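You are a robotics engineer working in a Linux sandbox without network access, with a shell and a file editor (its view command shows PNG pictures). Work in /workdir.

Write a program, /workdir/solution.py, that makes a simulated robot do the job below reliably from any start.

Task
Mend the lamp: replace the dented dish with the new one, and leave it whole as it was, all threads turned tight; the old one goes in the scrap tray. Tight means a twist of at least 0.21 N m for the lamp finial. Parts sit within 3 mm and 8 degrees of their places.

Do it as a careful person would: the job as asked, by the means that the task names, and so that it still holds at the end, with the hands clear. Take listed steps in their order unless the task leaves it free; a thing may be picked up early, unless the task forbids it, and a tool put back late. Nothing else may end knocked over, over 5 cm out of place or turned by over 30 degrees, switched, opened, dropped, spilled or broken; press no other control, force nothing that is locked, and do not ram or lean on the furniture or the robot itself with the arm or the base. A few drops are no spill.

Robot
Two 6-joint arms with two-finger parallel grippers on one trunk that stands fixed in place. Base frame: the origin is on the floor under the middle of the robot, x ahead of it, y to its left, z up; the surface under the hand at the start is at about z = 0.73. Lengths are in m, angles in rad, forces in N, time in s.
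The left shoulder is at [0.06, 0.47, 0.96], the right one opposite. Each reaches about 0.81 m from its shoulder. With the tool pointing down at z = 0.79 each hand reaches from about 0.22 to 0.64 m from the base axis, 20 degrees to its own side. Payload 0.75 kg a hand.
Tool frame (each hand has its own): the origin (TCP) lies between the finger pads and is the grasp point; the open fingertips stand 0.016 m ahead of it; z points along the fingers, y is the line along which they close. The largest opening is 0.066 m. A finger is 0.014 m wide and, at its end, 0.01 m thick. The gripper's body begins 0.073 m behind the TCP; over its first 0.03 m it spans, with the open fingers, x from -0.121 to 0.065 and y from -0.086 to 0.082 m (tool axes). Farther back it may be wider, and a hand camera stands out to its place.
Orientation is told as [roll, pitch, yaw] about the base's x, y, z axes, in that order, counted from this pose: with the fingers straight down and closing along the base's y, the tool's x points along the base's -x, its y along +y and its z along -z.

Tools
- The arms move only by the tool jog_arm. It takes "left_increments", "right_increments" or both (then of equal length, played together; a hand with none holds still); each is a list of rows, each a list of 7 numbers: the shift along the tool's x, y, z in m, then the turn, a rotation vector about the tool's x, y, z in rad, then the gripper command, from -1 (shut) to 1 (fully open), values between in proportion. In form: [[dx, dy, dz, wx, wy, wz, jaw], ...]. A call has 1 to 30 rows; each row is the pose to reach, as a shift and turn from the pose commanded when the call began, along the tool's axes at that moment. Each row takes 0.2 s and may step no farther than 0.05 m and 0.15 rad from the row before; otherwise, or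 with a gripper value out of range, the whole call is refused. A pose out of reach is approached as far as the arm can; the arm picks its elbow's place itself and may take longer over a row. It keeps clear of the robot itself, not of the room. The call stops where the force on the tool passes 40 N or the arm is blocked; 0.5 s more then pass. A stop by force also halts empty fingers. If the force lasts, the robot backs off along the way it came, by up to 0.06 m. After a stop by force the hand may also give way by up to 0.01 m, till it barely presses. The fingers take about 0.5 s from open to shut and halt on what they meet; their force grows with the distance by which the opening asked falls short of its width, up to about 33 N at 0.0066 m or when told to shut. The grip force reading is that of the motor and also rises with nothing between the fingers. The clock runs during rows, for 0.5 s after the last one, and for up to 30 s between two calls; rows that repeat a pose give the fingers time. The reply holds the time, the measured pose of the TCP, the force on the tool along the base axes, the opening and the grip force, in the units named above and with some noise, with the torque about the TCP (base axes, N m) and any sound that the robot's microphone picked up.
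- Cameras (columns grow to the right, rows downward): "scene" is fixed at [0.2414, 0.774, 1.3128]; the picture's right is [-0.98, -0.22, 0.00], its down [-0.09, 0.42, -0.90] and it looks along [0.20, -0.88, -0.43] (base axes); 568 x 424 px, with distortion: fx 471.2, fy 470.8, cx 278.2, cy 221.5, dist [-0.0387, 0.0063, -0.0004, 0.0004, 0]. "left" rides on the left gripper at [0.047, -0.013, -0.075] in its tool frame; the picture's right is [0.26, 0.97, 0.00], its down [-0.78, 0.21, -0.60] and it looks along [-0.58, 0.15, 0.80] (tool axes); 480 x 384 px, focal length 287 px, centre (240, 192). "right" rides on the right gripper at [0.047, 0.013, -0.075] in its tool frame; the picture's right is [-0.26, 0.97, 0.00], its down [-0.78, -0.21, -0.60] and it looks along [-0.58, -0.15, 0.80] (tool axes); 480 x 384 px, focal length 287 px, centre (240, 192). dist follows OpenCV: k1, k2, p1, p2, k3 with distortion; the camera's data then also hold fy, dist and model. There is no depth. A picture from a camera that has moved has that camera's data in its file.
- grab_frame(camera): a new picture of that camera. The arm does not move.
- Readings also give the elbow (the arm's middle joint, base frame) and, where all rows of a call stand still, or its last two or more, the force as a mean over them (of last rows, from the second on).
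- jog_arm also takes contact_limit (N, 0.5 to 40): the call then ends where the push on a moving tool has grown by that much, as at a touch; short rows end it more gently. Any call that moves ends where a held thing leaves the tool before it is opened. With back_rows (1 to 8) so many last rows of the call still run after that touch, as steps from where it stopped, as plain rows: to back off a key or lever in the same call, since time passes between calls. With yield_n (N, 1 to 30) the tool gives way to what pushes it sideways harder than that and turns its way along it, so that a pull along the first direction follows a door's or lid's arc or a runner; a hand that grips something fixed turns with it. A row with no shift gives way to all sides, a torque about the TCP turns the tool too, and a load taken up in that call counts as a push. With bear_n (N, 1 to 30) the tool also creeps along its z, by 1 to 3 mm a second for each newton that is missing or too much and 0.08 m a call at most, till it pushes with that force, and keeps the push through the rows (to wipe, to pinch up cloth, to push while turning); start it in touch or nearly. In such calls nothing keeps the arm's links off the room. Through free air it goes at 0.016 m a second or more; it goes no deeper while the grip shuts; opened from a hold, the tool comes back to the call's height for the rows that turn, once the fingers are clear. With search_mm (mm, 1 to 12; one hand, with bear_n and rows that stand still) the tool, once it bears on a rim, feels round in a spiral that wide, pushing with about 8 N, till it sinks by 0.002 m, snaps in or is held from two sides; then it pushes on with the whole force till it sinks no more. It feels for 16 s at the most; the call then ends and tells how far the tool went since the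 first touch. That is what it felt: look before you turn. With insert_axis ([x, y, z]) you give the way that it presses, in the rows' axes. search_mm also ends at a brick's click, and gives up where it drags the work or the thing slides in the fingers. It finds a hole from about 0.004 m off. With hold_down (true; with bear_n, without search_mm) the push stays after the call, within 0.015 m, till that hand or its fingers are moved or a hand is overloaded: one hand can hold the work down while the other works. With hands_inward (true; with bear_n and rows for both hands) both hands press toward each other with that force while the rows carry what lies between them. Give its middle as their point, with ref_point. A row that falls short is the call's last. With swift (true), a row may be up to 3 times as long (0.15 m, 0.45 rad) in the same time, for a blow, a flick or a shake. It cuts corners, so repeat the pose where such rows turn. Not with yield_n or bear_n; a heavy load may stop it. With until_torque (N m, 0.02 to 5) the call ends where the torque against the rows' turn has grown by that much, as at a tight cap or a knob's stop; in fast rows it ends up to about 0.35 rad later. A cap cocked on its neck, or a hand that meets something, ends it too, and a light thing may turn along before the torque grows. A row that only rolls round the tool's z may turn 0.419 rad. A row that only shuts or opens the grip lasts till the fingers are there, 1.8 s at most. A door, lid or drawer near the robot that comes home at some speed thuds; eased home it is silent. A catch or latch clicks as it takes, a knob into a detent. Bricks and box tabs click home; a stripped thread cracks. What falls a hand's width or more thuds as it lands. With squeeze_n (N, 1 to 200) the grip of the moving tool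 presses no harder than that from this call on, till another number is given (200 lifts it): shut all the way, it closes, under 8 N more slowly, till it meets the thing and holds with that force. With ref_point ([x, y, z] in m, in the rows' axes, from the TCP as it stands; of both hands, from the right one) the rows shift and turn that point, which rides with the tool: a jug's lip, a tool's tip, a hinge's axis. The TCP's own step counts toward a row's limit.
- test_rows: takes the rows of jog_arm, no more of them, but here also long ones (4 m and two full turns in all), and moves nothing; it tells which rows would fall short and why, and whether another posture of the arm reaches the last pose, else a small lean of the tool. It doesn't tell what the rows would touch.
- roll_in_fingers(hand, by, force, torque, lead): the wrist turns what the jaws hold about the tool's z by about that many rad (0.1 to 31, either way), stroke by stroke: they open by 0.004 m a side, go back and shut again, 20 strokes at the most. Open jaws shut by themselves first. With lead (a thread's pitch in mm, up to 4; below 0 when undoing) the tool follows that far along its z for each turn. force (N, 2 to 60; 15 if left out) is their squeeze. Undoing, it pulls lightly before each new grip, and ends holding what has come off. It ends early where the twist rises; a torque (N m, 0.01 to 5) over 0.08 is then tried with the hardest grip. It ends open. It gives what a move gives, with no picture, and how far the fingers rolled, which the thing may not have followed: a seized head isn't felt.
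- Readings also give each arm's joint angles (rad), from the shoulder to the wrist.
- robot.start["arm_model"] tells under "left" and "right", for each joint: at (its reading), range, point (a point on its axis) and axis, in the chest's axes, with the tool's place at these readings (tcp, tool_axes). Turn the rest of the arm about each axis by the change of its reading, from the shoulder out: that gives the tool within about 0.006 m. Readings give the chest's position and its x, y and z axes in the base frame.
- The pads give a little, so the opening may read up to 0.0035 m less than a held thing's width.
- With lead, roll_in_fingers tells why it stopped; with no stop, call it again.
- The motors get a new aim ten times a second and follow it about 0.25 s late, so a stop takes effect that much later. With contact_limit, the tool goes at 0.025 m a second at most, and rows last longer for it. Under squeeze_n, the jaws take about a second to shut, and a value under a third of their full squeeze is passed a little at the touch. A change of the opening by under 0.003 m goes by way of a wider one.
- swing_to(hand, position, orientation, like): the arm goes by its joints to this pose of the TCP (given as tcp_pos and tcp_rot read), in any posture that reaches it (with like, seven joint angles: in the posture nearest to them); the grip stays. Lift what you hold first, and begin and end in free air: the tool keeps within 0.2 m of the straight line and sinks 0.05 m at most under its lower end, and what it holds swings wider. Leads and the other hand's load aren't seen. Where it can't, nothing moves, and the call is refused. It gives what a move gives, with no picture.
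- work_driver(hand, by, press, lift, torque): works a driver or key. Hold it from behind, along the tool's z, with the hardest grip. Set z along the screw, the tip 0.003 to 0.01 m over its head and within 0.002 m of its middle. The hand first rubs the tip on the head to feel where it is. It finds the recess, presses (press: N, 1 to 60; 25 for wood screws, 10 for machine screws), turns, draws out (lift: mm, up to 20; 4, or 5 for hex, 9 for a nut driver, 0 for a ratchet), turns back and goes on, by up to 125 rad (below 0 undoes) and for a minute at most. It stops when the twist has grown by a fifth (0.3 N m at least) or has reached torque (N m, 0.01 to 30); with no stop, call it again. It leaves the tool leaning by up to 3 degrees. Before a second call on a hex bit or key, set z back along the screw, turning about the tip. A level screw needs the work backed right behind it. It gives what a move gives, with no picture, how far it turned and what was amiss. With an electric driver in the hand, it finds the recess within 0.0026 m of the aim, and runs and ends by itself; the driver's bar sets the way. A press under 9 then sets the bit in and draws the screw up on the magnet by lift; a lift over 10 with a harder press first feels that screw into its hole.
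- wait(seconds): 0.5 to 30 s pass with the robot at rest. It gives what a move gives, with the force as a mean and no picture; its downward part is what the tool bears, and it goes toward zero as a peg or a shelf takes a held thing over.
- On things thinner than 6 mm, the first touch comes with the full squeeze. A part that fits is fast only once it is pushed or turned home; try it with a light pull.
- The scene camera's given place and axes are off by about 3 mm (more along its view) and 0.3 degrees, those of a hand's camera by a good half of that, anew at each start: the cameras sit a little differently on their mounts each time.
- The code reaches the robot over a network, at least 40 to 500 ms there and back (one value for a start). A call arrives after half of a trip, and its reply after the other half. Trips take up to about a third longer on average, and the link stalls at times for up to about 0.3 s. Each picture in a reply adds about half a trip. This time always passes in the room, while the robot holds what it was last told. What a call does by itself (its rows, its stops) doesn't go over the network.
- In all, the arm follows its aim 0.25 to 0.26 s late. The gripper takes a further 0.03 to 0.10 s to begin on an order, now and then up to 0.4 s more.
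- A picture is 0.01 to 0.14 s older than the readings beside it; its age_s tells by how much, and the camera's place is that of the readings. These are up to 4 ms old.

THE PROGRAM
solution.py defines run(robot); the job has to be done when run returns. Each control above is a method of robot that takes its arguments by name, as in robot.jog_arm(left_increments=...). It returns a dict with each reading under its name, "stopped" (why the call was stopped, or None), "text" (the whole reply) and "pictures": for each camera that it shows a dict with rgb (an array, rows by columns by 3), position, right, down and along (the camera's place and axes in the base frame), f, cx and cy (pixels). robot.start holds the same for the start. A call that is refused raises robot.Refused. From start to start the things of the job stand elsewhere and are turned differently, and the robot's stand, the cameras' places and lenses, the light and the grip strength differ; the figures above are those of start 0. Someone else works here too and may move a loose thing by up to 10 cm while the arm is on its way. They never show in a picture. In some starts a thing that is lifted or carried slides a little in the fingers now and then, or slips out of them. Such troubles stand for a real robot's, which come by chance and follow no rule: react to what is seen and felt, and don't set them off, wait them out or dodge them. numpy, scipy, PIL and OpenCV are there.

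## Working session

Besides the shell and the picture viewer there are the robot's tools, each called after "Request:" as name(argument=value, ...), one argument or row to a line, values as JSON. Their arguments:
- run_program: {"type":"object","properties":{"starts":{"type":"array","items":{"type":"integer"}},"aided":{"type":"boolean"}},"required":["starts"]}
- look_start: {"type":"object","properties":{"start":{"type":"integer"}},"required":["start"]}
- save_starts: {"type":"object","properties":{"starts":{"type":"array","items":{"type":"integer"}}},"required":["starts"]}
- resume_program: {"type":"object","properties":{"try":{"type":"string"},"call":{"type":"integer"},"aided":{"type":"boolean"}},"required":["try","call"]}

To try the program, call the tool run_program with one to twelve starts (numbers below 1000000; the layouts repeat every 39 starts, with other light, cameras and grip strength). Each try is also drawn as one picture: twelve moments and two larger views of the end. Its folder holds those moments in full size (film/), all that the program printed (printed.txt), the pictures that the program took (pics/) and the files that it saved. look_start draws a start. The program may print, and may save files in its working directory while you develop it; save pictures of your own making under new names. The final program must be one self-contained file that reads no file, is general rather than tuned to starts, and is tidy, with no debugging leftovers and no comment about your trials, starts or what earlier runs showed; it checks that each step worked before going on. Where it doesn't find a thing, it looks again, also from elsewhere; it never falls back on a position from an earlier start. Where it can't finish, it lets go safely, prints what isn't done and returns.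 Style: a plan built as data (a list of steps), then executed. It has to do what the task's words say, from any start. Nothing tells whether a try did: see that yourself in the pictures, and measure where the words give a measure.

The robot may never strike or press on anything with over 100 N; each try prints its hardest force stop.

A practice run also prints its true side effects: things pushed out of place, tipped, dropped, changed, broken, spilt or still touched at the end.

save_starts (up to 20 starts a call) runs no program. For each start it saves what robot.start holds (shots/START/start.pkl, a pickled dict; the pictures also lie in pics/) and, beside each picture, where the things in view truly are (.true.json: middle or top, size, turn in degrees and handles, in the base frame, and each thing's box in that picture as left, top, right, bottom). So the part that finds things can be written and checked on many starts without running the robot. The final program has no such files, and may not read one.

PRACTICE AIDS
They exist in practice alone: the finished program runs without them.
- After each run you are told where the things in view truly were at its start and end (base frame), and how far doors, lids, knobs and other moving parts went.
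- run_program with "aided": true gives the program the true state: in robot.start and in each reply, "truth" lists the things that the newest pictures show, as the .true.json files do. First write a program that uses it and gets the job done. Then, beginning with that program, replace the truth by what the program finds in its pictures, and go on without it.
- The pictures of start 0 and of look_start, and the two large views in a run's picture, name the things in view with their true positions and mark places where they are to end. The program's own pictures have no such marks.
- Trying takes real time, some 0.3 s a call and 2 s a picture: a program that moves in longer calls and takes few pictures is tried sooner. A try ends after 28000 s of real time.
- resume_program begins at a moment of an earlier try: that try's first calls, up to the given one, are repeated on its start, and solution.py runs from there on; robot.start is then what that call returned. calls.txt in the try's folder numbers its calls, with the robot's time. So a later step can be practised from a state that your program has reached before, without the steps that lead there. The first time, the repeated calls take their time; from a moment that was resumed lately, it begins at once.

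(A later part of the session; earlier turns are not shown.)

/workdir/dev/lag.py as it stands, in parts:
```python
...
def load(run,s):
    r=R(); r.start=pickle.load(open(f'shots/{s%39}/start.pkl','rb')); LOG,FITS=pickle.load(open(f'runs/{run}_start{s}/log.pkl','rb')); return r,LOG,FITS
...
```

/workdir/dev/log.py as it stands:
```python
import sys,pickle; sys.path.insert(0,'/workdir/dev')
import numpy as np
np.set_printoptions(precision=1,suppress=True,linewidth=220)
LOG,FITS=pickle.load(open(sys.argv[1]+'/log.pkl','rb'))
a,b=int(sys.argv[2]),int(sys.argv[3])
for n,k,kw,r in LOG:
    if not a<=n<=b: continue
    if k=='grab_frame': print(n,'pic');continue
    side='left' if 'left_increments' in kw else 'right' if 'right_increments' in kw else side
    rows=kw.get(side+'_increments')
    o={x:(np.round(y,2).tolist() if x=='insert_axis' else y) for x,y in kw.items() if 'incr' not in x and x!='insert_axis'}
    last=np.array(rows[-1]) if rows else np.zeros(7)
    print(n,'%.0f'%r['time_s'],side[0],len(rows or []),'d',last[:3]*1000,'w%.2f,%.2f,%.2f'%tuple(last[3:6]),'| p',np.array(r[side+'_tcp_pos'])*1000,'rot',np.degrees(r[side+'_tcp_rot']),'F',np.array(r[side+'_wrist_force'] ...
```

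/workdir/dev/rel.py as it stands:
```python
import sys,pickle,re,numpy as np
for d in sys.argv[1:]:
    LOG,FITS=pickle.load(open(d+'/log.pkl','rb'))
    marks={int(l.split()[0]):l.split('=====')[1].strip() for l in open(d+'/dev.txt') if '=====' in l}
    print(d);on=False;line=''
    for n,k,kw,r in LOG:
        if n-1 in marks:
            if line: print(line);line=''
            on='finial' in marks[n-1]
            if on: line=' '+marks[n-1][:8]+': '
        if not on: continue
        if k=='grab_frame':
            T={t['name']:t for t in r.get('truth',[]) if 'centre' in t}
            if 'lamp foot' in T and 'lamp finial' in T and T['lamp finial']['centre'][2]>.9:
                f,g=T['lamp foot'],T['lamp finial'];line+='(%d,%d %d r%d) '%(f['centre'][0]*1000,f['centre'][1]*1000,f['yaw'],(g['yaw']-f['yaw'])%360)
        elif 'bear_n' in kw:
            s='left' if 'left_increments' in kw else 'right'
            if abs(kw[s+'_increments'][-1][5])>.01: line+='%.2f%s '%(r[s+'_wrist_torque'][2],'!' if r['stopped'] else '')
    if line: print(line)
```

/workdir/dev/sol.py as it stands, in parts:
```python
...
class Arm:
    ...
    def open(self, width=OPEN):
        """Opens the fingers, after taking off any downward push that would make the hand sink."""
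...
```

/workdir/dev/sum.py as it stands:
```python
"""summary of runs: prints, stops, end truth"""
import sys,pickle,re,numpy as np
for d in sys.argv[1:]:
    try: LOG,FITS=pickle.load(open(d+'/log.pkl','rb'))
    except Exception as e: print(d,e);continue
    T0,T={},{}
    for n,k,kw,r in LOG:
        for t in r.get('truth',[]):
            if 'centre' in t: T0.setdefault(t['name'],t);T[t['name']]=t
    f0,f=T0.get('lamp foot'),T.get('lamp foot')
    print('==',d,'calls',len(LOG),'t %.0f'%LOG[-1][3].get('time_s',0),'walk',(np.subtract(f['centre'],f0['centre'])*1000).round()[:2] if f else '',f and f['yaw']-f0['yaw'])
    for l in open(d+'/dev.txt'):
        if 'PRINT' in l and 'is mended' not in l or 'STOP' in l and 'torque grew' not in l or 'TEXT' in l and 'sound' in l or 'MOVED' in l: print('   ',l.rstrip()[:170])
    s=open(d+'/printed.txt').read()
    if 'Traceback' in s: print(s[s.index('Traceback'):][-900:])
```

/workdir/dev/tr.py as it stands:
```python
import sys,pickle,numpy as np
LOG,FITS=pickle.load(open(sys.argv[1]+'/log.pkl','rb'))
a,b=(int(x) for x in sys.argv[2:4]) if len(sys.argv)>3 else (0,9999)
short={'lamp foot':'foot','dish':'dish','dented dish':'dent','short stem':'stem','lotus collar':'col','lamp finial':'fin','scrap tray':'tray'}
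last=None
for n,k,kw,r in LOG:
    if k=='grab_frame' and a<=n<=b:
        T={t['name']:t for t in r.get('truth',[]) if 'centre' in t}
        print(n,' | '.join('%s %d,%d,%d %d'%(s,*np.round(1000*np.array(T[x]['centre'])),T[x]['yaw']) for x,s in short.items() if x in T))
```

```bash
cd /workdir; python dev/sum.py runs/025_start*; python dev/rel.py runs/025_start{41,43,48,53,54,59,62,74} | cut -c1-1100
```

```text
== runs/025_start41 calls 382 t 810 walk [11. -7.] -6.0
    241   541 STOP stopped in row 3 (left hand): it sank and bears again, or is held from two sides; the commanded pose is now th
    267   608 STOP stopped in row 3 (left hand): it sank and bears again, or is held from two sides; the commanded pose is now th
== runs/025_start42 calls 399 t 874 walk [1. 8.] -6.0
    265   610 STOP stopped in row 3 (right hand): it sank and bears again, or is held from two sides; the commanded pose is now t
== runs/025_start43 calls 404 t 853 walk [-1. 12.] -27.0
== runs/025_start45 calls 225 t 497 walk [-3.  0.] 3.0
    120   266 STOP stopped in row 8 (right hand): the held thing left the tool; the commanded pose is now the measured one
    120   266 PRINT Could not unscrew the finial: the finial slipped out of the fingers
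    146   325 PRINT Could not unscrew the finial: the finial is nowhere to be seen
    171   381 PRINT Could not unscrew the finial: the finial is nowhere to be seen
    196   437 PRINT Could not unscrew the finial: the finial is nowhere to be seen
    221   492 PRINT Could not unscrew the finial: the finial is nowhere to be seen
    225   497 PRINT Not done: unscrew the finial; take off the collar; take off the short stem; lay the dented dish in the tray; put on the new dish; put on the short stem; p
== runs/025_start48 calls 333 t 732 walk [33. 15.] 43.0
    201   435 STOP stopped in row 3 (right hand): it sank and bears again, or is held from two sides; the commanded pose is now t
    266   605 STOP stopped in row 3 (right hand): it sank and bears again, or is held from two sides; the commanded pose is now t
    290   653 PRINT Could not screw on the finial: the fingers get no hold on the finial
    300   673 PRINT Could not screw on the finial: the finial is not between the fingers
    309   688 PRINT Could not screw on the finial: the finial is not between the fingers
    318   703 PRINT Could not screw on the finial: the finial is not between the fingers
    327   718 PRINT Could not screw on the finial: the finial is not between the fingers
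    333   732 PRINT Not done: screw on the finial; tighten the finial; take the hands away
== runs/025_start49 calls 386 t 858 walk [-1. 17.] -14.0
== runs/025_start52 calls 375 t 881 walk [0. 5.] -7.0
    203   476 STOP stopped in row 3 (right hand): it sank and bears again, or is held from two sides; the commanded pose is now t
== runs/025_start53 calls 391 t 801 walk [12. 11.] -13.0
    249   536 STOP stopped in row 3 (right hand): it sank and bears again, or is held from two sides; the commanded pose is now t
    264   562 STOP stopped in row 8 (right hand): the held thing left the tool; the commanded pose is now the measured one
    264   562 PRINT Could not screw on the finial: the finial slipped out of the fingers
== runs/025_start54 calls 391 t 939 walk [ 5. 22.] -21.0
    255   636 STOP stopped in row 3 (right hand): it sank and bears again, or is held from two sides; the commanded pose is now t
== runs/025_start59 calls 407 t 878 walk [ 7. 24.] -22.0
    264   586 STOP stopped in row 3 (right hand): it sank and bears again, or is held from two sides; the commanded pose is now t
    285   640 STOP stopped in row 3 (right hand): it sank and bears again, or is held from two sides; the commanded pose is now t
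== runs/025_start62 calls 368 t 815 walk [-12.  20.] -25.0
    233   543 STOP stopped in row 3 (right hand): it sank and bears again, or is held from two sides; the commanded pose is now t
    254   606 TRUTH MOVED lamp foot [0.338, -0.066, 0.847] [0.325, -0.058, 0.847]
    258   612 PRINT Could not screw on the finial: the finial is not between the fingers
== runs/025_start74 calls 442 t 964 walk [25. 58.] -34.0
runs/025_start41
 unscrew : (306,107 -101 r0) (306,107 -101 r0) (306,107 -101 r0) -0.05 (306,107 -101 r68) 0.00 (306,105 -100 r346) 0.03 (305,105 -99 r263) -0.02 (305,105 -99 r182) -0.03 (305,104 -99 r101) 0.00 (306,104 -98 r18) 0.01 (305,102 -96 r295) -0.01 (305,102 -96 r214) (305,102 -96 r134) 
 screw on: (305,102 -96 r166) 0.05 (306,102 -96 r214) 0.06 (308,101 -98 r261) 0.05 (309,101 -100 r309) 0.05 (309,101 -100 r354) 0.01 (311,100 -102 r42) 0.00 (314,100 -105 r91) 0.06 (316,99 -107 r139) -0.16! 
 tighten : (316,100 -106 r111) (316,100 -106 r111) (316,100 -106 r111) 0.24 0.27 0.31 0.29 0.34 0.42 (316,100 -106 r94) 0.34 0.38 0.36 0.34 0.25 0.29 (317,100 -107 r92) 
runs/025_start43
 unscrew : (334,-52 -77 r0) (334,-52 -77 r0) (334,-52 -77 r0) -0.05 (334,-52 -77 r67) -0.03 (334,-52 -77 r346) -0.05 (334,-52 -77 r264) -0.03 (334,-52 -77 r182) -0.04 (334,-52 -77 r101) -0.01 (335,-52 -77 r20) -0.05 (335,-52 -76 r297) -0.04 (335,-52 -76 r216) (335,-52 -76 r135) 
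 screw on: (336,-51 -76 r165) 0.05 (336,-49 -77 r211) 0.00 (335,-48 -79 r259) 0.03 (335,-47 -79 r304) 0.04 (335,-46 -81 r352) 0.03 (335,-46 -81 r37) 0.07 (335,-45 -82 r84) -0.23! 
 tighten : (335,-43 -100 r161) (335,-43 -100 r161) (335,-43 -100 r161) 0.31 0.24 0.32 0.33 0.35 0.25 (333,-40 -104 r153) 0.26 0.29 0.35 0.34 0.32 0.34 (333,-40 -104 r150) 
runs/025_start48
 unscrew : (341,-151 -81 r0) (341,-151 -81 r0) (341,-151 -81 r0) -0.02 (345,-151 -77 r64) -0.04 (350,-150 -70 r336) -0.05 (353,-149 -66 r251) -0.05 (356,-148 -63 r168) -0.01 (362,-145 -53 r80) -0.01 (366,-145 -49 r359) -0.03 (370,-142 -43 r276) 0.02 (376,-139 -34 r195) (376,-139 -34 r132) 
 screw on: (377,-139 -34 r151) 0.03 
 screw on: 
 screw on: 
 screw on: 
 screw on: 
runs/025_start53
 unscrew : (350,-182 -55 r0) (350,-182 -55 r0) (350,-182 -55 r0) -0.02 (353,-182 -52 r65) -0.03 (353,-182 -52 r344) -0.06 (353,-182 -52 r263) -0.06 (353,-182 -52 r182) -0.01 (353,-182 -52 r100) -0.05 (354,-182 -52 r19) -0.03 (354,-182 -52 r297) -0.02 (354,-182 -52 r216) (354,-182 -52 r136) 
 screw on: 
 screw on: (354,-181 -52 r193) 0.03 (362,-178 -60 r245) 0.06 (362,-177 -62 r293) 0.01 (362,-177 -62 r338) 0.07 (362,-177 -62 r23) 0.04 (362,-175 -64 r71) 0.02 (362,-175 -64 r116) -0.18! 
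 tighten : (362,-173 -65 r179) (362,-173 -65 r179) (362,-173 -65 r179) 0.28 0.40 0.42 0.37 0.31 0.22 (362,-172 -66 r174) 0.41 0.27 0.36 0.45 0.38 0.28 (362,-171 -68 r173) 
runs/025_start54
 unscrew : (340,-48 -70 r0) (340,-48 -70 r0) (340,-48 -70 r0) -0.06 (340,-47 -70 r68) -0.07 (341,-47 -69 r345) -0.07 (342,-47 -67 r262) -0.04 (344,-46 -66 r180) -0.04 (344,-46 -66 r99) -0.07 (344,-46 -65 r17) -0.05 (346,-45 -61 r292) -0.06 (346,-45 -61 r214) (346,-45 -61 r136) 
 screw on: (346,-44 -61 r176) 0.04 (347,-44 -62 r219) 0.03 (347,-39 -70 r273) 0.04 (346,-35 -73 r322) 0.04 (346,-35 -74 r8) 0.03 (345,-33 -76 r56) 0.04 (345,-31 -78 r103) -0.18! 
 tighten : (344,-28 -85 r165) (344,-28 -85 r165) (344,-28 -85 r165) 0.24 0.34 0.36 0.44 0.35 0.26 (344,-25 -89 r157) 0.26 0.28 0.30 0.44 0.33 0.32 (345,-26 -91 r156) 
runs/025_start59
 unscrew : (418,-114 -59 r0) (418,-114 -59 r0) (418,-114 -59 r0) -0.06 (419,-114 -58 r68) -0.05 (419,-114 -58 r346) 0.00 (419,-114 -58 r265) -0.01 (423,-113 -54 r179) -0.06 (423,-113 -54 r99) -0.05 (423,-113 -54 r18) -0.05 (423,-113 -53 r297) -0.05 (423,-113 -53 r216) (423,-113 -53 r136) 
 screw on: (424,-112 -53 r65) 0.02 (425,-112 -53 r111) 0.07 (426,-109 -58 r162) 0.03 (426,-108 -59 r209) 0.03 (427,-105 -63 r258) 0.03 (427,-104 -63 r304) 0.06 (426,-100 -67 r354) -0.14! 
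 tighten : (427,-97 -73 r54) (427,-97 -73 r54) (427,-97 -73 r54) 0.21 0.32 0.39 0.43 0.37 0.23 (426,-93 -77 r48) 0.21 0.32 0.26 0.34 0.43 0.37 (425,-90 -81 r47) 
runs/025_start62
 unscrew : (336,-68 -142 r0) (336,-68 -142 r0) (336,-68 -142 r0) -0.11 (336,-68 -142 r68) -0.05 (337,-67 -142 r347) -0.01 (337,-67 -142 r265) -0.06 (338,-67 -140 r181) -0.03 (338,-67 -140 r100) -0.06 (338,-67 -140 r18) -0.05 (338,-67 -140 r297) -0.04 (339,-67 -140 r216) (338,-67 -140 r135) 
 screw on: (339,-66 -140 r171) -0.01 (325,-58 -156 r231) 
 screw on: (325,-58 -156 r231) (325,-58 -156 r231) (325,-58 -156 r231) 0.01 (325,-54 -159 r279) -0.01 (325,-54 -160 r325) 0.01 (325,-54 -160 r9) 0.05 (325,-52 -162 r55) 0.03 (324,-51 -163 r101) -0.13! 
 tighten : (324,-49 -165 r175) (324,-49 -165 r175) (324,-49 -165 r175) 0.26 0.23 0.27 0.28 0.29 0.34 (324,-49 -165 r157) 0.32 0.34 0.39 0.31 0.24 0.30 (324,-48 -167 r153) 
runs/025_start74
 unscrew : (474,-146 -82 r0) (474,-146 -82 r0) (474,-146 -82 r0) (474,-146 -82 r0) -0.03 (474,-146 -82 r68) 0.02 (478,-145 -78 r342) -0.07 (479,-145 -76 r259) -0.04 (483,-144 -72 r175) -0.02 (487,-144 -67 r88) -0.03 (490,-143 -63 r6) 0.00 (493,-144 -60 r285) 0.02 (495,-144 -56 r206) (495,-144 -55 r133) 
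 screw on: (495,-144 -56 r165) 0.07 (495,-144 -55 r215) 0.08 (495,-141 -58 r264) 0.04 (495,-135 -64 r317) 0.05 (494,-127 -74 r14) 0.03 (496,-120 -82 r69) -0.01 (497,-115 -88 r121) 0.01 (497,-112 -91 r33) 0.04 (498,-109 -94 r305) 0.06 (498,-106 -97 r217) -0.22! 
 tighten : (498,-100 -103 r168) (498,-100 -103 r168) (498,-100 -103 r168) 0.15 0.22 0.28 0.21 0.33 0.32 0.37 (498,-93 -110 r149) 0.23 0.40 0.38 0.48 0.33 0.31 (499,-88 -116 r148) 
```

View /workdir/runs/025_start74/film.png

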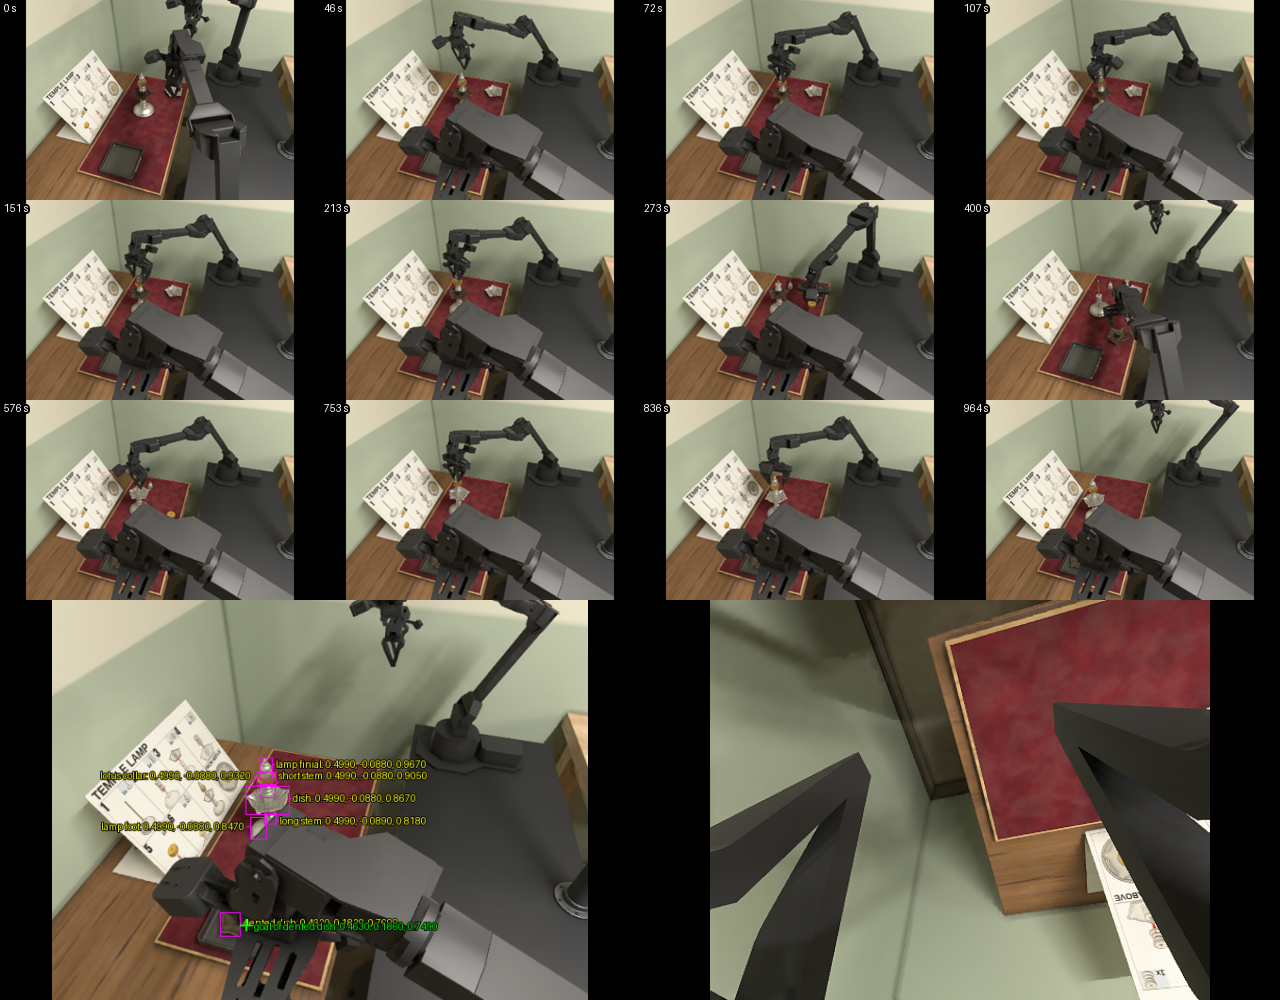

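```bash
cd /workdir; python dev/log.py runs/025_start48 255 280; python dev/tr.py runs/025_start48 255 292; grep -A14 '^2[56][0-9] ' runs/025_start48/dev.txt | sed -n 1,25p; echo; python dev/log.py runs/025_start62 240 258; python dev/tr.py runs/025_start62 240 258
```

```text
255 573 r 10 d [-0.6 -0.9 78.7] w-0.01,0.00,0.00 | p [ 383.3 -359.2  767.1] rot [ 0.2  2.  24. ] F [ 0.  -0.6 -0.9] Tz -0.06 w 65.5  
256 pic
257 575 r 1 d [0. 0. 0.] w0.00,0.00,0.00 | p [ 382.9 -359.7  767.1] rot [ 0.1  2.2 23.9] F [0.4 0.  0.1] Tz -0.02 w 28.5 {'squeeze_n': 20} 
258 578 r 10 d [  1.6   0.  -42. ] w-0.00,0.00,0.00 | p [ 380.5 -360.4  807.3] rot [ 0.1  2.7 23.9] F [-1.3  0.7 -0.6] Tz -0.03 w 28.5  
259 pic
260 586 r 26 d [  25.7  100.9 -152.1] w-0.01,0.02,-1.99 | p [ 321.5 -278.1  961.7] rot [  3.2  -0.3 137.5] F [-5.5 -3.8 -2. ] Tz -0.02 w 28.5  
261 590 r 19 d [ -52.7 -113.9  -47.4] w0.00,0.01,-1.13 | p [ 361.  -155.1  999.7] rot [   1.3   -2.9 -156.8] F [-3.  -3.3 -2.7] Tz -0.03 w 28.5  
262 pic
263 593 r 6 d [22.3  0.2 14.4] w0.00,0.00,0.01 | p [ 381.5 -147.   984.6] rot [   1.1   -2.9 -157.4] F [-2.1 -2.2 -2.6] Tz -0.02 w 28.5  
264 595 r 5 d [1.5 0.1 9.6] w0.00,0.00,-0.00 | p [ 383.  -146.4  975.8] rot [   1.1   -2.7 -157.3] F [ 1.4  2.6 -0.2] Tz 0.00 w 28.5  
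265 596 r 3 d [0. 0. 0.] w0.00,0.00,0.00 | p [ 384.  -145.6  973.4] rot [   0.8   -2.3 -157.2] F [4.4 3.8 2. ] Tz -0.02 w 28.5 {'bear_n': 3} 
266 605 r 3 d [0. 0. 0.] w0.00,0.00,0.00 | p [ 386.  -143.2  964.3] rot [   0.6   -1.7 -157.4] F [-3.1 -2.8 -2.3] Tz -0.03 w 28.5 {'bear_n': 3, 'search_mm': 3} stopped in row 3 (right hand): it sank and bears a
267 609 r 15 d [0. 0. 0.] w0.00,0.00,5.50 | p [ 386.6 -141.2  964.7] rot [  -0.5   -0.6 -111.8] F [2.9 3.5 9.5] Tz 0.03 w 28.5 {'until_torque': 0.12, 'bear_n': 3} 
268 610 r 1 d [-0.1 -0.  -5.5] w0.00,0.00,0.00 | p [ 386.4 -141.4  964.6] rot [  -0.5   -0.7 -112.3] F [-1.9 -1.7  1.2] Tz 0.00 w 28.5  
269 611 r 1 d [0. 0. 0.] w0.00,0.00,0.00 | p [ 385.4 -142.6  964.7] rot [  -0.7   -1.1 -112.3] F [-2.5 -1.7 -0.9] Tz 0.02 w 65.9  
270 615 r 15 d [0. 0. 0.] w0.00,0.00,-5.50 | p [ 385.1 -143.7  964.6] rot [   0.6   -1.6 -158. ] F [-5.3 -4.4 -0.7] Tz 0.00 w 65.9  
271 pic
272 619 r 5 d [-7.6 -5.3 -3. ] w-0.01,-0.02,-0.01 | p [ 376.3 -140.9  965.6] rot [   1.    -2.7 -157.2] F [-2.7 -3.3 -2. ] Tz -0.01 w 65.9  
273 621 r 5 d [ 0.9  0.9 -2. ] w-0.00,-0.00,0.00 | p [ 377.2 -140.9  966.3] rot [   1.2   -3.2 -157.2] F [-0.6 -1.1 -0.5] Tz 0.00 w 65.9  
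274 624 r 1 d [0. 0. 0.] w0.00,0.00,0.00 | p [ 377.7 -141.   966.6] rot [   1.2   -3.1 -157.2] F [-0.5 -0.5 -1.2] Tz -0.02 w 0.1 {'squeeze_n': 20} 
275 625 r 1 d [0. 0. 0.] w0.00,0.00,0.00 | p [ 377.9 -141.2  966.9] rot [   1.2   -3.1 -157.5] F [ 1.   0.9 -0.5] Tz 0.02 w 65.9  
276 pic
277 630 r 5 d [-2.1  0.4 -0.7] w0.00,0.01,-0.02 | p [ 376.6 -141.7  965.9] rot [   0.8   -2.6 -156.4] F [5.  5.5 0.8] Tz -0.06 w 65.9  
278 631 r 5 d [ 0.7  0.6 -2. ] w-0.00,-0.00,0.00 | p [ 376.6 -143.2  968.9] rot [   1.2   -2.9 -156.4] F [-3.  -2.7 -1.8] Tz 0.01 w 65.9  
279 633 r 5 d [ 1.5 -0.9  1. ] w0.00,0.00,0.00 | p [ 378.4 -140.3  968.1] rot [   0.8   -2.5 -156.3] F [ 0.8  2.3 -0.5] Tz -0.01 w 65.9  
280 634 r 5 d [-1.4  1.1  0.4] w-0.00,-0.00,0.00 | p [ 376.6 -142.2  967.3] rot [   1.    -2.9 -156.4] F [ 0.9  0.9 -1.1] Tz 0.01 w 65.9  
256 foot 377,-139,847 -34 | dish 376,-139,867 -34 | dent 464,149,769 -112 | stem 377,-139,905 -32 | col 377,-139,932 -39 | fin 383,-355,771 -63
259 foot 377,-139,847 -34 | dish 376,-139,867 -34 | dent 464,149,769 -112 | stem 377,-139,905 -32 | col 377,-139,932 -39 | fin 381,-356,811 -63
262 foot 377,-139,847 -34 | dish 376,-139,867 -34 | dent 464,149,769 -112 | stem 377,-139,905 -32 | col 377,-139,932 -39 | fin 358,-147,1003 117 | tray 467,149,757 -90
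271 foot 374,-136,847 -38 | dish 373,-135,867 -42 | dent 464,149,769 -112 | stem 373,-135,905 -42 | col 374,-135,932 -90 | fin 553,-42,757 -43 | tray 467,149,757 -90
276 foot 374,-136,847 -38 | dish 373,-135,867 -42 | dent 464,149,769 -112 | stem 373,-135,905 -42 | col 374,-135,932 -90 | fin 553,-42,757 -43 | tray 467,149,757 -90
285 foot 374,-136,847 -38 | dish 373,-135,867 -42 | dent 464,149,769 -112 | stem 373,-135,905 -42 | col 374,-135,932 -90 | fin 553,-42,757 -43 | tray 467,149,757 -90
252   563   fit foot+foot+longs+dented+short 0.49 410 d [3.7 1.1 0.8] [ 0.7 -0.9  0.1] 0.5s
252   563   fit foot+foot+longs+dented+short+collar 0.65 410 d [ 1.5 -0.5  0.7] [-0.1  0.1  0.3] 0.4s
252   563  seen r lamp [ 380.3 -147.2  747.2] err [ 3.3 -8.2  1.7] E [ 2.4 -2.2  0. ]
252   563 ===== screw on the finial
254   570   fit finial 0.64 182 d [-0.2  0.9 -0.4] [ 0.6 -0.1 -0. ] 0.1s
254   570  seen r finial [ 382.1 -359.8  746.9] err [-0.9 -4.8  1.9] E [ 0.7 -1.9  0. ]
256   573   fit finial 0.69 295 d [ 0.5  0.6 -0.4] [-0.1  0.1 -0. ] 0.3s
256   573  seen r finial [ 382.5 -359.2  746.6] err [-0.5 -4.2  1.6] E [ 0.8 -2.   0. ]
259   578   fit finial 0.51 298 d [ 0.2 -0.   0.1] [-0.2  0.1  0. ] 0.3s
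259   578   fit finial 0.51 298 d [ 0.2 -0.   0.1] [-0.2  0.1 -0. ] 0.2s
262   590   fit finial 0.52 298 d [-0.  -0.1  0.1] [-0.2  0.1 -0. ] 0.2s
262   590   fit finial 0.52 295 d [-0.  -0.1  0.1] [-0.2  0.1  0. ] 0.2s
262   590   fit foot+foot+longs+dented+short+collar 0.76 265 d [ 1.5  1.4 -0.7] [ 0.3  0.1 -0. ] 0.4s
262   590  seen r lamp [ 382.3 -146.9  746.6] err [ 5.3 -7.9  1.1] E [ 2.1 -2.4  0. ]
266   605 STOP stopped in row 3 (right hand): it sank and bears again, or is held from two sides; the commanded pose is now t
266   605 TEXT ['the right tool went since the first touch: [0.0011, 0.0016, -0.0066]']
270   615 TEXT ['heard: thud']
271   615   fit foot+foot+longs+dented+short+collar+finial 0.44 743 d [-3.8  6.1 -0.3] [ 0.2 -0.2 -7.6] 0.6s
271   615   fit foot+foot+longs+dented+short+collar+finial 0.44 743 d [-3.8  6.1 -0.3] [ 0.2 -0.3 -7.6] 0.6s
271   615   fit foot+foot+longs+dented+short+collar+finial 0.44 740 d [-3.8  6.1 -0.3] [ 0.2 -0.2 -7.6] 1.8s
271   615  seen r lamp [ 377.5 -141.3  746.3] err [ 3.5 -5.3  0.8] E [ 2.  -2.1  0. ]
276   625   fit foot+foot+longs+dented+short+collar+finial 0.41 698 d [-0.  -0.5  0.2] [0. 0. 0.] 0.5s
276   625   fit foot+foot+longs+dented+short+collar+finial 0.41 698 d [-0.  -0.5  0.2] [0. 0. 0.] 0.6s
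276   625   fit foot+foot+longs+dented+short+collar+finial 0.41 698 d [-0.  -0.5  0.2] [0. 0. 0.] 1.2s
276   625  seen r lamp [ 377.6 -141.9  746.5] err [ 3.6 -5.9  1. ] E [ 1.9 -2.1  0. ]

240 558 r 20 d [  12.2 -303.1  171.7] w0.00,0.01,-0.27 | p [ 381.2 -380.1  843.5] rot [-3.7  0.1 24.1] F [ 1.   0.3 -1.5] Tz 0.01 w 65.3  
241 pic
242 561 r 10 d [-2.7  3.4 77.4] w-0.01,0.03,0.00 | p [ 384.3 -378.7  767. ] rot [-3.2  1.7 23.7] F [-0.4  0.9  0. ] Tz 0.06 w 65.3  
243 pic
244 564 r 1 d [0. 0. 0.] w0.00,0.00,0.00 | p [ 384.5 -378.4  767. ] rot [-3.2  1.6 23.7] F [2.2 0.5 0.1] Tz -0.04 w 28.1 {'squeeze_n': 20} 
245 566 r 10 d [  1.2  -2.3 -41.9] w0.00,0.00,0.00 | p [ 382.4 -378.4  807.1] rot [-3.   2.  23.8] F [-2.3 -0.5 -2.7] Tz 0.00 w 28.1  
246 pic
247 574 r 26 d [ -33.   182.4 -185.2] w0.05,-0.01,-2.44 | p [ 341.7 -189.3  972.3] rot [  3.5   2.6 163.8] F [ 0.2  0.8 -4. ] Tz 0.05 w 28.1  
248 579 r 17 d [ -40.  -101.2  -26.7] w0.01,-0.00,-0.84 | p [331.2 -78.7 997.5] rot [   3.9   -0.3 -147.8] F [-1.4 -4.3 -3.5] Tz -0.04 w 28.1  
249 pic
250 582 r 6 d [17.4 -1.1 15.1] w-0.01,0.02,0.00 | p [347.7 -68.5 981.5] rot [   4.3    0.8 -147.9] F [5.1 7.6 1.4] Tz -0.01 w 28.1  
251 583 r 5 d [-2.2 -0.2  8.3] w0.00,-0.00,-0.00 | p [345.3 -70.6 973.1] rot [   4.2    0.5 -147.8] F [ 2.2  1.1 -1.2] Tz 0.00 w 28.1  
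252 585 r 3 d [0. 0. 0.] w0.00,0.00,0.00 | p [345.7 -70.2 972.9] rot [   4.     0.8 -147.8] F [3.5 4.8 2. ] Tz -0.01 w 28.1 {'bear_n': 3} 
253 602 r 3 d [0. 0. 0.] w0.00,0.00,0.00 | p [342.1 -68.8 967.4] rot [   4.6    1.7 -149.4] F [ 3.  -4.5  0. ] Tz 0.05 w 28.1 {'bear_n': 3, 'search_mm': 3} 
254 606 r 15 d [0. 0. 0.] w0.00,0.00,5.47 | p [330.5 -60.8 964.9] rot [   3.9   -1.9 -101.5] F [4.1 2.  7.4] Tz -0.01 w 28.1 {'until_torque': 0.12, 'bear_n': 3} 
255 607 r 1 d [-0.1  0.2 -3.4] w0.00,0.00,0.00 | p [330.4 -60.7 964.9] rot [   4.    -1.8 -101.6] F [ 0.  -1.   2.8] Tz 0.06 w 28.1  
256 608 r 1 d [0. 0. 0.] w0.00,0.00,0.00 | p [326.2 -58.3 965. ] rot [   3.7   -1.8 -101.5] F [ 0.  -0.8  0.8] Tz 0.00 w 66.2  
257 612 r 15 d [0. 0. 0.] w0.00,0.00,-5.47 | p [324.7 -59.3 963.8] rot [   3.8    1.  -148.1] F [-2.8 -4.3 -0.8] Tz 0.00 w 66.2  
258 pic
241 foot 339,-66,847 -140 | dish 339,-66,867 147 | dent 362,140,769 -172 | stem 339,-66,905 -141 | col 339,-66,932 -140 | fin 384,-378,771 -160
243 foot 339,-66,847 -140 | dish 339,-66,867 147 | dent 362,140,769 -172 | stem 339,-66,905 -141 | col 339,-66,932 -140 | fin 384,-378,771 -160
246 foot 339,-66,847 -140 | dish 339,-66,867 147 | dent 362,140,769 -172 | stem 339,-66,905 -141 | col 339,-66,932 -140 | fin 382,-377,811 -160
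249 foot 339,-66,847 -140 | dish 339,-66,867 147 | dent 362,140,769 -172 | stem 339,-66,905 -141 | col 339,-66,932 -140 | fin 325,-76,1003 31 | tray 369,147,757 -91
258 foot 325,-58,847 -156 | dish 325,-58,867 131 | dent 362,140,769 -172 | stem 325,-58,905 -158 | col 325,-58,932 -156 | fin 325,-58,972 75 | tray 368,147,757 -91
```

```bash
cd /workdir; python dev/log.py runs/025_start45 114 122; python dev/tr.py runs/025_start45 114 130; python - <<'EOF'
import pickle
for r,n in (('025_start45',120),('025_start53',264)):
    LOG,F=pickle.load(open(f'runs/{r}/log.pkl','rb'))
    print(LOG[n-1][3]['text'])
    print([t for l in LOG[n:n+12] for t in l[3].get('truth',[]) if 'finial' in t['name']][-1:])
EOF
python dev/log.py runs/025_start53 256 272; python dev/tr.py runs/025_start53 256 280
```

```text
114 253 r 1 d [0. 0. 0.] w0.00,0.00,0.00 | p [378.8 -51.2 965.6] rot [  -0.1   -2.4 -104.7] F [-3.1 -4.6  0.5] Tz 0.02 w 28.3 {'squeeze_n': 20} 
115 257 r 13 d [0. 0. 0.] w0.00,0.00,-4.87 | p [376.4 -49.4 965.6] rot [  2.3  -0.4 174.6] F [2.1 5.1 5.3] Tz -0.03 w 28.3  
116 258 r 1 d [0. 0. 0.] w0.00,0.00,0.00 | p [377.2 -50.  968. ] rot [  2.3  -0.4 174.7] F [-6.6 -8.2 -4.3] Tz -0.05 w 28.5 {'squeeze_n': 10} 
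117 260 r 7 d [ -0.1   0.8 -20.8] w-0.00,0.00,0.00 | p [377.6 -50.  988.8] rot [  2.1  -0.3 174.7] F [-3.7 -4.9 -2.7] Tz 0.02 w 28.5  
118 pic
119 262 r 1 d [0. 0. 0.] w0.00,0.00,0.00 | p [377.6 -50.  988.8] rot [  2.1  -0.3 174.6] F [-2.4 -2.6 -1.8] Tz 0.00 w 28.0 {'squeeze_n': 20} 
120 266 r 26 d [146.4  88.7 116.4] w0.01,-0.00,2.02 | p [ 398.5  -53.9 1068.6] rot [ -7.7   4.  162.7] F [10.2 13.2  6.7] Tz 0.03 w 0.0  stopped in row 8 (right hand): the held thing left
121 267 l 1 d [0. 0. 0.] w0.00,0.00,0.00 | p [ 268.6  419.6 1118.1] rot [ 5.  -3.4 -0.5] F [0.  0.1 0.3] Tz 0.04 w 66.0  
122 268 l 1 d [0. 0. 0.] w0.00,0.00,0.00 | p [ 268.6  419.6 1118.1] rot [ 5.  -3.4 -0.5] F [0.4 0.1 0.2] Tz 0.00 w 66.0  
118 foot 374,-45,847 -134 | dish 367,-321,765 -16 | dent 374,-45,867 -134 | stem 374,-45,905 -134 | col 374,-45,932 -134 | fin 376,-45,996 -1 | tray 457,255,757 -89
127 foot 374,-45,847 -134 | dish 367,-321,765 -16 | dent 374,-45,867 -134 | stem 374,-45,905 -134 | col 374,-45,932 -134 | fin 429,89,757 -162 | tray 457,255,757 -89
128 foot 374,-45,847 -134 | dish 367,-321,765 -16 | dent 374,-45,867 -134 | stem 374,-45,905 -134 | col 374,-45,932 -134 | fin 429,89,757 -162 | tray 457,255,757 -89
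130 foot 374,-45,847 -134 | dish 367,-321,765 -16 | dent 374,-45,867 -134 | stem 374,-45,905 -134 | col 374,-45,932 -134 | fin 429,89,757 -162 | tray 457,255,757 -89
time_s: 266.1
left_tcp_pos: [0.2686, 0.4196, 1.1181]
left_tcp_rot: [0.087, -0.059, -0.009]
left_wrist_force: [-0.5, 0.8, -0.2]
left_wrist_torque: [0.02, 0.02, 0.0]
left_width: 0.066
left_grasp_force: 0.0
left_joint angles: [0.332, -0.478, 0.0, 1.836, -0.103, 1.754, 0.304]
left_elbow: [-0.0199, 0.4972, 1.253]
right_tcp_pos: [0.3985, -0.0539, 1.0686]
right_tcp_rot: [-0.134, 0.07, 2.84]
right_wrist_force: [10.2, 13.2, 6.7]
right_wrist_torque: [-0.09, 0.02, 0.03]
right_width: 0.0
right_grasp_force: 13.2
right_joint angles: [0.894, 0.616, 0.0, 0.63, -0.016, 1.744, -1.955]
right_elbow: [0.1992, -0.2977, 1.1683]
right joints allow a turn about the tool's z of: [4.887, -1.047]
chest position: [-0.0, 0.0001, 0.9601]
chest axes: [[1.0, 0.0, 0.0001], [0.0, 1.0, 0.0], [-0.0001, 0.0, 1.0]]
heard: thud
stopped in row 8 (right hand): the held thing left the tool; the commanded pose is now the measured one
[{'name': 'lamp finial', 'centre': [0.429, 0.089, 0.757], 'size': [0.029, 0.029, 0.052], 'yaw': -162.0, 'tilt': 100, 'foot_top_z': [0.736, 0.778]}]
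time_s: 562.5
left_tcp_pos: [0.2698, 0.4204, 1.1201]
left_tcp_rot: [-0.037, 0.072, 0.0]
left_wrist_force: [1.0, 0.1, -0.2]
left_wrist_torque: [0.03, -0.01, -0.02]
left_width: 0.0661
left_grasp_force: 0.1
left_joint angles: [0.187, -0.414, 0.0, 1.782, 0.051, 1.838, 0.201]
left_elbow: [-0.0032, 0.4826, 1.2585]
right_tcp_pos: [0.3818, -0.3734, 0.908]
right_tcp_rot: [0.019, -0.023, 0.487]
right_wrist_force: [-1.0, -0.5, 2.8]
right_wrist_torque: [0.0, 0.23, -0.01]
right_width: 0.0002
right_grasp_force: 0.0
right_joint angles: [0.278, 0.042, 0.0, 2.051, 0.028, 1.031, -0.225]
right_elbow: [0.1292, -0.4544, 1.2544]
right joints allow a turn about the tool's z of: [3.142, -2.793]
chest position: [0.0, 0.0001, 0.96]
chest axes: [[1.0, 0.0, 0.0], [0.0, 1.0, 0.0], [0.0, 0.0, 1.0]]
stopped in row 8 (right hand): the held thing left the tool; the commanded pose is now the measured one
[{'name': 'lamp finial', 'centre': [0.432, -0.366, 0.771], 'size': [0.029, 0.029, 0.052], 'yaw': -48.0, 'tilt': 0, 'foot_top_z': [0.745, 0.797]}]
256 549 r 20 d [  91.3 -187.6  139.6] w0.01,-0.01,0.60 | p [ 461.  -353.   844.3] rot [ 2.  -0.4 23.7] F [-0.5 -0.1 -0.8] Tz 0.00 w 65.6  
257 pic
258 552 r 10 d [ 3.1 -3.7 78. ] w0.01,-0.01,-0.00 | p [ 458.3 -356.3  766. ] rot [ 1.  -0.7 24. ] F [-0.4  0.3 -1.7] Tz -0.04 w 65.6  
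259 pic
260 554 r 5 d [-1.7  0.1 -0.3] w-0.00,-0.00,0.00 | p [ 458.9 -355.1  766.9] rot [ 1.3 -0.7 24. ] F [-3.5 -0.7 -0.8] Tz -0.07 w 65.6  
261 556 r 1 d [0. 0. 0.] w0.00,0.00,0.00 | p [ 458.9 -355.4  767. ] rot [ 1.3 -0.7 24. ] F [ 1.7  0.7 -0.2] Tz -0.04 w 28.3 {'squeeze_n': 20} 
262 559 r 10 d [ -0.5   0.9 -42. ] w-0.00,0.00,-0.00 | p [ 459.2 -355.7  804.3] rot [ 1.2 -0.4 23.8] F [ 5.9  1.4 -3.1] Tz -0.06 w 28.3  
263 pic
264 562 r 26 d [  90.7  122.7 -158.8] w-0.01,-0.01,-1.98 | p [ 381.8 -373.4  908. ] rot [ 1.1 -1.3 27.9] F [-1.  -0.5  2.8] Tz -0.01 w 0.2  stopped in row 8 (right hand): the held thing left
265 563 l 1 d [0. 0. 0.] w0.00,0.00,0.00 | p [ 269.8  420.4 1120.1] rot [-2.1  4.1  0. ] F [-0.4 -0.2  0.1] Tz 0.01 w 66.1  
266 564 l 1 d [0. 0. 0.] w0.00,0.00,0.00 | p [ 269.8  420.4 1120.1] rot [-2.1  4.1  0. ] F [-0.9 -0.2  0.2] Tz 0.04 w 66.1  
267 565 r 1 d [0. 0. 0.] w0.00,0.00,0.00 | p [ 381.8 -373.8  907. ] rot [ 1.1 -1.2 27.8] F [-2.9 -0.7  2.4] Tz -0.04 w 26.0  
268 568 r 10 d [  1.2   1.8 -70.6] w-0.00,0.01,0.01 | p [ 378.3 -374.4  973.5] rot [ 1.5  0.1 27.3] F [ 3.2  0.  -0.4] Tz -0.02 w 26.0  
269 568 r 1 d [0. 0. 0.] w0.00,0.00,0.00 | p [ 378.6 -374.4  973.6] rot [ 1.5  0.  27.3] F [2.3 0.9 0.5] Tz -0.02 w 66.1  
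270 572 r 12 d [-64.1 184.  -67.9] w-0.01,-0.00,-0.36 | p [ 351.  -184.2 1044.3] rot [ 1.5 -0.5 48. ] F [-1.9 -2.4 -3.3] Tz -0.01 w 66.1  
271 pic
272 pic
257 foot 354,-181,847 -52 | dish 354,-181,867 -124 | dent 459,157,769 76 | stem 355,-181,905 -52 | col 354,-182,932 -51 | fin 460,-354,771 -58
259 foot 354,-181,847 -52 | dish 354,-181,867 -124 | dent 459,157,769 76 | stem 355,-181,905 -52 | col 354,-182,932 -51 | fin 460,-354,771 -58
263 foot 354,-181,847 -52 | dish 354,-181,867 -124 | dent 459,157,769 76 | stem 355,-181,905 -52 | col 354,-182,932 -51 | fin 460,-354,809 -58
271 foot 354,-181,847 -52 | dish 354,-181,867 -124 | dent 459,157,769 76 | stem 355,-181,905 -52 | col 354,-182,932 -51 | fin 432,-366,771 -48
272 foot 354,-181,847 -52 | dish 354,-181,867 -124 | dent 459,157,769 76 | stem 355,-181,905 -52 | col 354,-182,932 -51 | fin 432,-366,771 -48
274 foot 354,-181,847 -52 | dish 354,-181,867 -124 | dent 459,157,769 76 | stem 355,-181,905 -52 | col 354,-182,932 -51 | fin 432,-366,771 -48
276 foot 354,-181,847 -52 | dish 354,-181,867 -124 | dent 459,157,769 76 | stem 355,-181,905 -52 | col 354,-182,932 -51 | fin 432,-366,771 -48
278 foot 354,-181,847 -52 | dish 354,-181,867 -124 | dent 459,157,769 76 | stem 355,-181,905 -52 | col 354,-182,932 -51 | fin 432,-366,771 -48
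280 foot 354,-181,847 -52 | dish 354,-181,867 -124 | dent 459,157,769 76 | stem 355,-181,905 -52 | col 354,-182,932 -51 | fin 432,-366,771 -48
```

```bash
cd /workdir; cat > dev/catch.py <<'EOF'
import sys,pickle,numpy as np
np.set_printoptions(precision=1,suppress=True,linewidth=220)
for d in sys.argv[1:]:
    LOG,FITS=pickle.load(open(d+'/log.pkl','rb'))
    for i,(n,k,kw,r) in enumerate(LOG):
        if kw.get('search_mm')==3:
            s='left' if 'left_increments' in kw else 'right'
            P=lambda j:np.array(LOG[j][3][s+'_tcp_pos'])*1000
            F=lambda j:np.array(LOG[j][3][s+'_wrist_force'])
            j=i+1
            while j<len(LOG) and LOG[j][1]!='grab_frame': j+=1
            T={t['name']:t for t in LOG[min(j,len(LOG)-1)][3].get('truth',[])}
            print(d[5:],n,'z0 %.1f'%P(i-2)[2],'press',P(i-1)-P(i-2),'F%.0f'%F(i-1)[2],'search',P(i)-P(i-2),'F%.0f'%F(i)[2],'%.0fs'%(r['time_s']-LOG[i-1][3]['time_s']),'stroke',P(i+1)-P(i-2),'F%.0f'%F(i+1)[2],'fin',T.get('lamp finial',{}).get('centre'),(r['stopped'] or '')[28:60])
EOF
python dev/catch.py runs/021_start0 runs/022_start* runs/025_start*; python - <<'EOF'
import pickle
LOG,F=pickle.load(open('/workdir/runs/025_start48/log.pkl','rb'))
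for n in (265,266,267): print(LOG[n-1][3]['text'][-420:]);print()
EOF
```

```text
022_start12 249 z0 975.2 press [-0.7  0.6 -4.8] F2 search [-0.3  1.2 -7.1] F8 18s stroke [ 0.   1.  -8.9] F8 fin [0.454, -0.109, 0.972] 
022_start22 448 z0 974.4 press [ 0.3  0.4 -6.1] F2 search [-0.5  0.9 -8.7] F2 18s stroke [ 0.2  3.3 -7.9] F6 fin [0.493, -0.102, 0.973] 
022_start3 297 z0 972.9 press [0.9 1.1 0. ] F9 search [ 0.6 -1.9 -2.2] F0 17s stroke [ 0.8  1.2 -5.4] F6 fin [0.361, -0.102, 0.972] 
022_start5 259 z0 970.6 press [ 1.   0.7 -0.8] F1 search [-1.6  0.3 -5.9] F7 18s stroke [-2.   0.9 -7.4] F5 fin [0.335, -0.144, 0.972] 
022_start8 419 z0 973.7 press [ 0.5  0.4 -4.1] F6 search [-2.8 -1.8 -6.8] F2 17s stroke [ -4.1  -0.5 -10.2] F2 fin [0.469, -0.103, 0.972] 
025_start41 267 z0 972.8 press [ 0.4 -0.2 -3.3] F3 search [-3.9  3.8 -4.2] F-4 17s stroke [-1.4  1.9 -7. ] F8 fin [0.306, 0.102, 0.972] : it sank and bears again, or is
025_start42 290 z0 973.4 press [ 0.7  0.9 -2.1] F2 search [ 1.2 -0.4 -8.3] F-1 18s stroke [ 1.6 -1.2 -9.7] F1 fin [0.361, -0.099, 0.972] 
025_start43 294 z0 973.4 press [ 0.6  1.1 -2.3] F2 search [ 2.6  0.4 -7.9] F9 18s stroke [ 2.7  0.3 -9.9] F11 fin [0.336, -0.049, 0.972] 
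025_start48 266 z0 975.8 press [ 1.   0.8 -2.4] F2 search [  3.    3.2 -11.5] F-2 9s stroke [  3.6   5.2 -11.1] F10 fin [0.553, -0.042, 0.757] ): it sank and bears again, or i
025_start49 287 z0 971.6 press [ 0.4  0.3 -2.1] F3 search [ 2.  -0.8 -6.5] F-0 18s stroke [-2.5  4.4 -9.2] F7 fin [0.399, -0.078, 0.972] 
025_start52 273 z0 976.6 press [ 1.   0.1 -5.9] F1 search [ 1.6  0.1 -6.6] F10 18s stroke [ 1.4 -2.4 -8.4] F2 fin [0.399, -0.053, 0.972] 
025_start53 293 z0 974.8 press [-0.4  0.9 -2.2] F0 search [ 1.8  0.7 -3.5] F5 17s stroke [ 6.3  1.4 -4.3] F4 fin [0.362, -0.178, 0.972] 
025_start54 280 z0 971.9 press [ 0.9  1.3 -0.5] F3 search [ 1.2 -0.2 -6.1] F9 18s stroke [ 0.8  0.1 -8.4] F6 fin [0.347, -0.044, 0.972] 
025_start59 305 z0 972.5 press [ 0.9  1.  -1. ] F2 search [ 1.4 -0.4 -5.7] F7 18s stroke [ 1.2 -0.5 -8.2] F3 fin [0.425, -0.112, 0.972] 
025_start62 253 z0 973.1 press [ 0.4  0.4 -0.2] F2 search [-3.2  1.8 -5.7] F0 18s stroke [-14.8   9.8  -8.2] F7 fin [0.325, -0.058, 0.972] 
025_start74 308 z0 978.0 press [-0.3 -0.7 -4.1] F4 search [-0.5 -0.4 -5.7] F11 17s stroke [-2.1  0.1 -7.9] F3 fin [0.495, -0.144, 0.972] 
force: [4.4, 3.8, 2.0]
right_mean force: [3.46, 4.06, 1.72]
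right_wrist_torque: [-0.17, 0.06, -0.02]
right_width: 0.0285
right_grasp_force: 19.4
right_joint angles: [0.785, 0.393, 0.0, 1.318, 0.002, 1.473, -2.756]
right_elbow: [0.1804, -0.3508, 1.2155]
right joints allow a turn about the tool's z of: [5.76, -0.175]
chest position: [0.0001, -0.0002, 0.96]
chest axes: [[1.0, 0.0, 0.0], [0.0, 1.0, 0.0], [0.0, 0.0, 1.0]]

02, 1.436, -2.751]
right_elbow: [0.1807, -0.3498, 1.2124]
right joints allow a turn about the tool's z of: [5.76, -0.175]
the right tool went since the first touch: [0.0011, 0.0016, -0.0066]
chest position: [0.0001, -0.0002, 0.96]
chest axes: [[1.0, 0.0, 0.0], [0.0, 1.0, 0.0], [0.0, 0.0, 1.0]]
stopped in row 3 (right hand): it sank and bears again, or is held from two sides; the commanded pose is now the measured one

-0.009, -0.01, -1.951]
right_wrist_force: [2.9, 3.5, 9.5]
right_wrist_torque: [-0.12, 0.25, 0.03]
right_width: 0.0285
right_grasp_force: 19.4
right_joint angles: [0.787, 0.394, 0.0, 1.344, 0.003, 1.417, 2.738]
right_elbow: [0.1789, -0.3512, 1.2151]
right joints allow a turn about the tool's z of: [0.175, -5.76]
chest position: [0.0, -0.0002, 0.96]
chest axes: [[1.0, 0.0, 0.0001], [0.0, 1.0, 0.0], [-0.0001, 0.0, 1.0]]
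```

```bash
cd /workdir; ls runs/025_start48/film runs/025_start48/pics | head -40; grep -n '' runs/025_start48/calls.txt | sed -n 262,272p | cut -c1-150; ls runs/025_start48/fits | grep '^26[0-9]'
```

```text
runs/025_start48/film:
00_0s.png
01_30s.png
02_70s.png
03_92s.png
04_122s.png
05_175s.png
06_224s.png
07_318s.png
08_401s.png
09_497s.png
10_688s.png
11_732s.png

runs/025_start48/pics:
000_left.json
000_left.png
000_right.json
000_right.png
000_scene.json
000_scene.png
005_left.json
005_left.png
008_right.json
008_right.png
011_left.json
011_left.png
014_right.json
014_right.png
018_right.json
018_right.png
021_right.json
021_right.png
030_right.json
030_right.png
043_right.json
043_right.png
057_right.json
057_right.png
069_right.json
262:262 590.2 s grab_frame
263:263 593.0 s jog_arm
264:264 594.6 s jog_arm
265:265 595.9 s jog_arm
266:266 604.9 s jog_arm
267:267 609.3 s jog_arm
268:268 610.2 s jog_arm
269:269 611.3 s jog_arm
270:270 614.9 s jog_arm
271:271 615.1 s grab_frame
272:272 619.3 s jog_arm
262_117_finial.jpg
262_118_finial.jpg
262_119_foot+foot+longs+dented+short+collar.jpg
```

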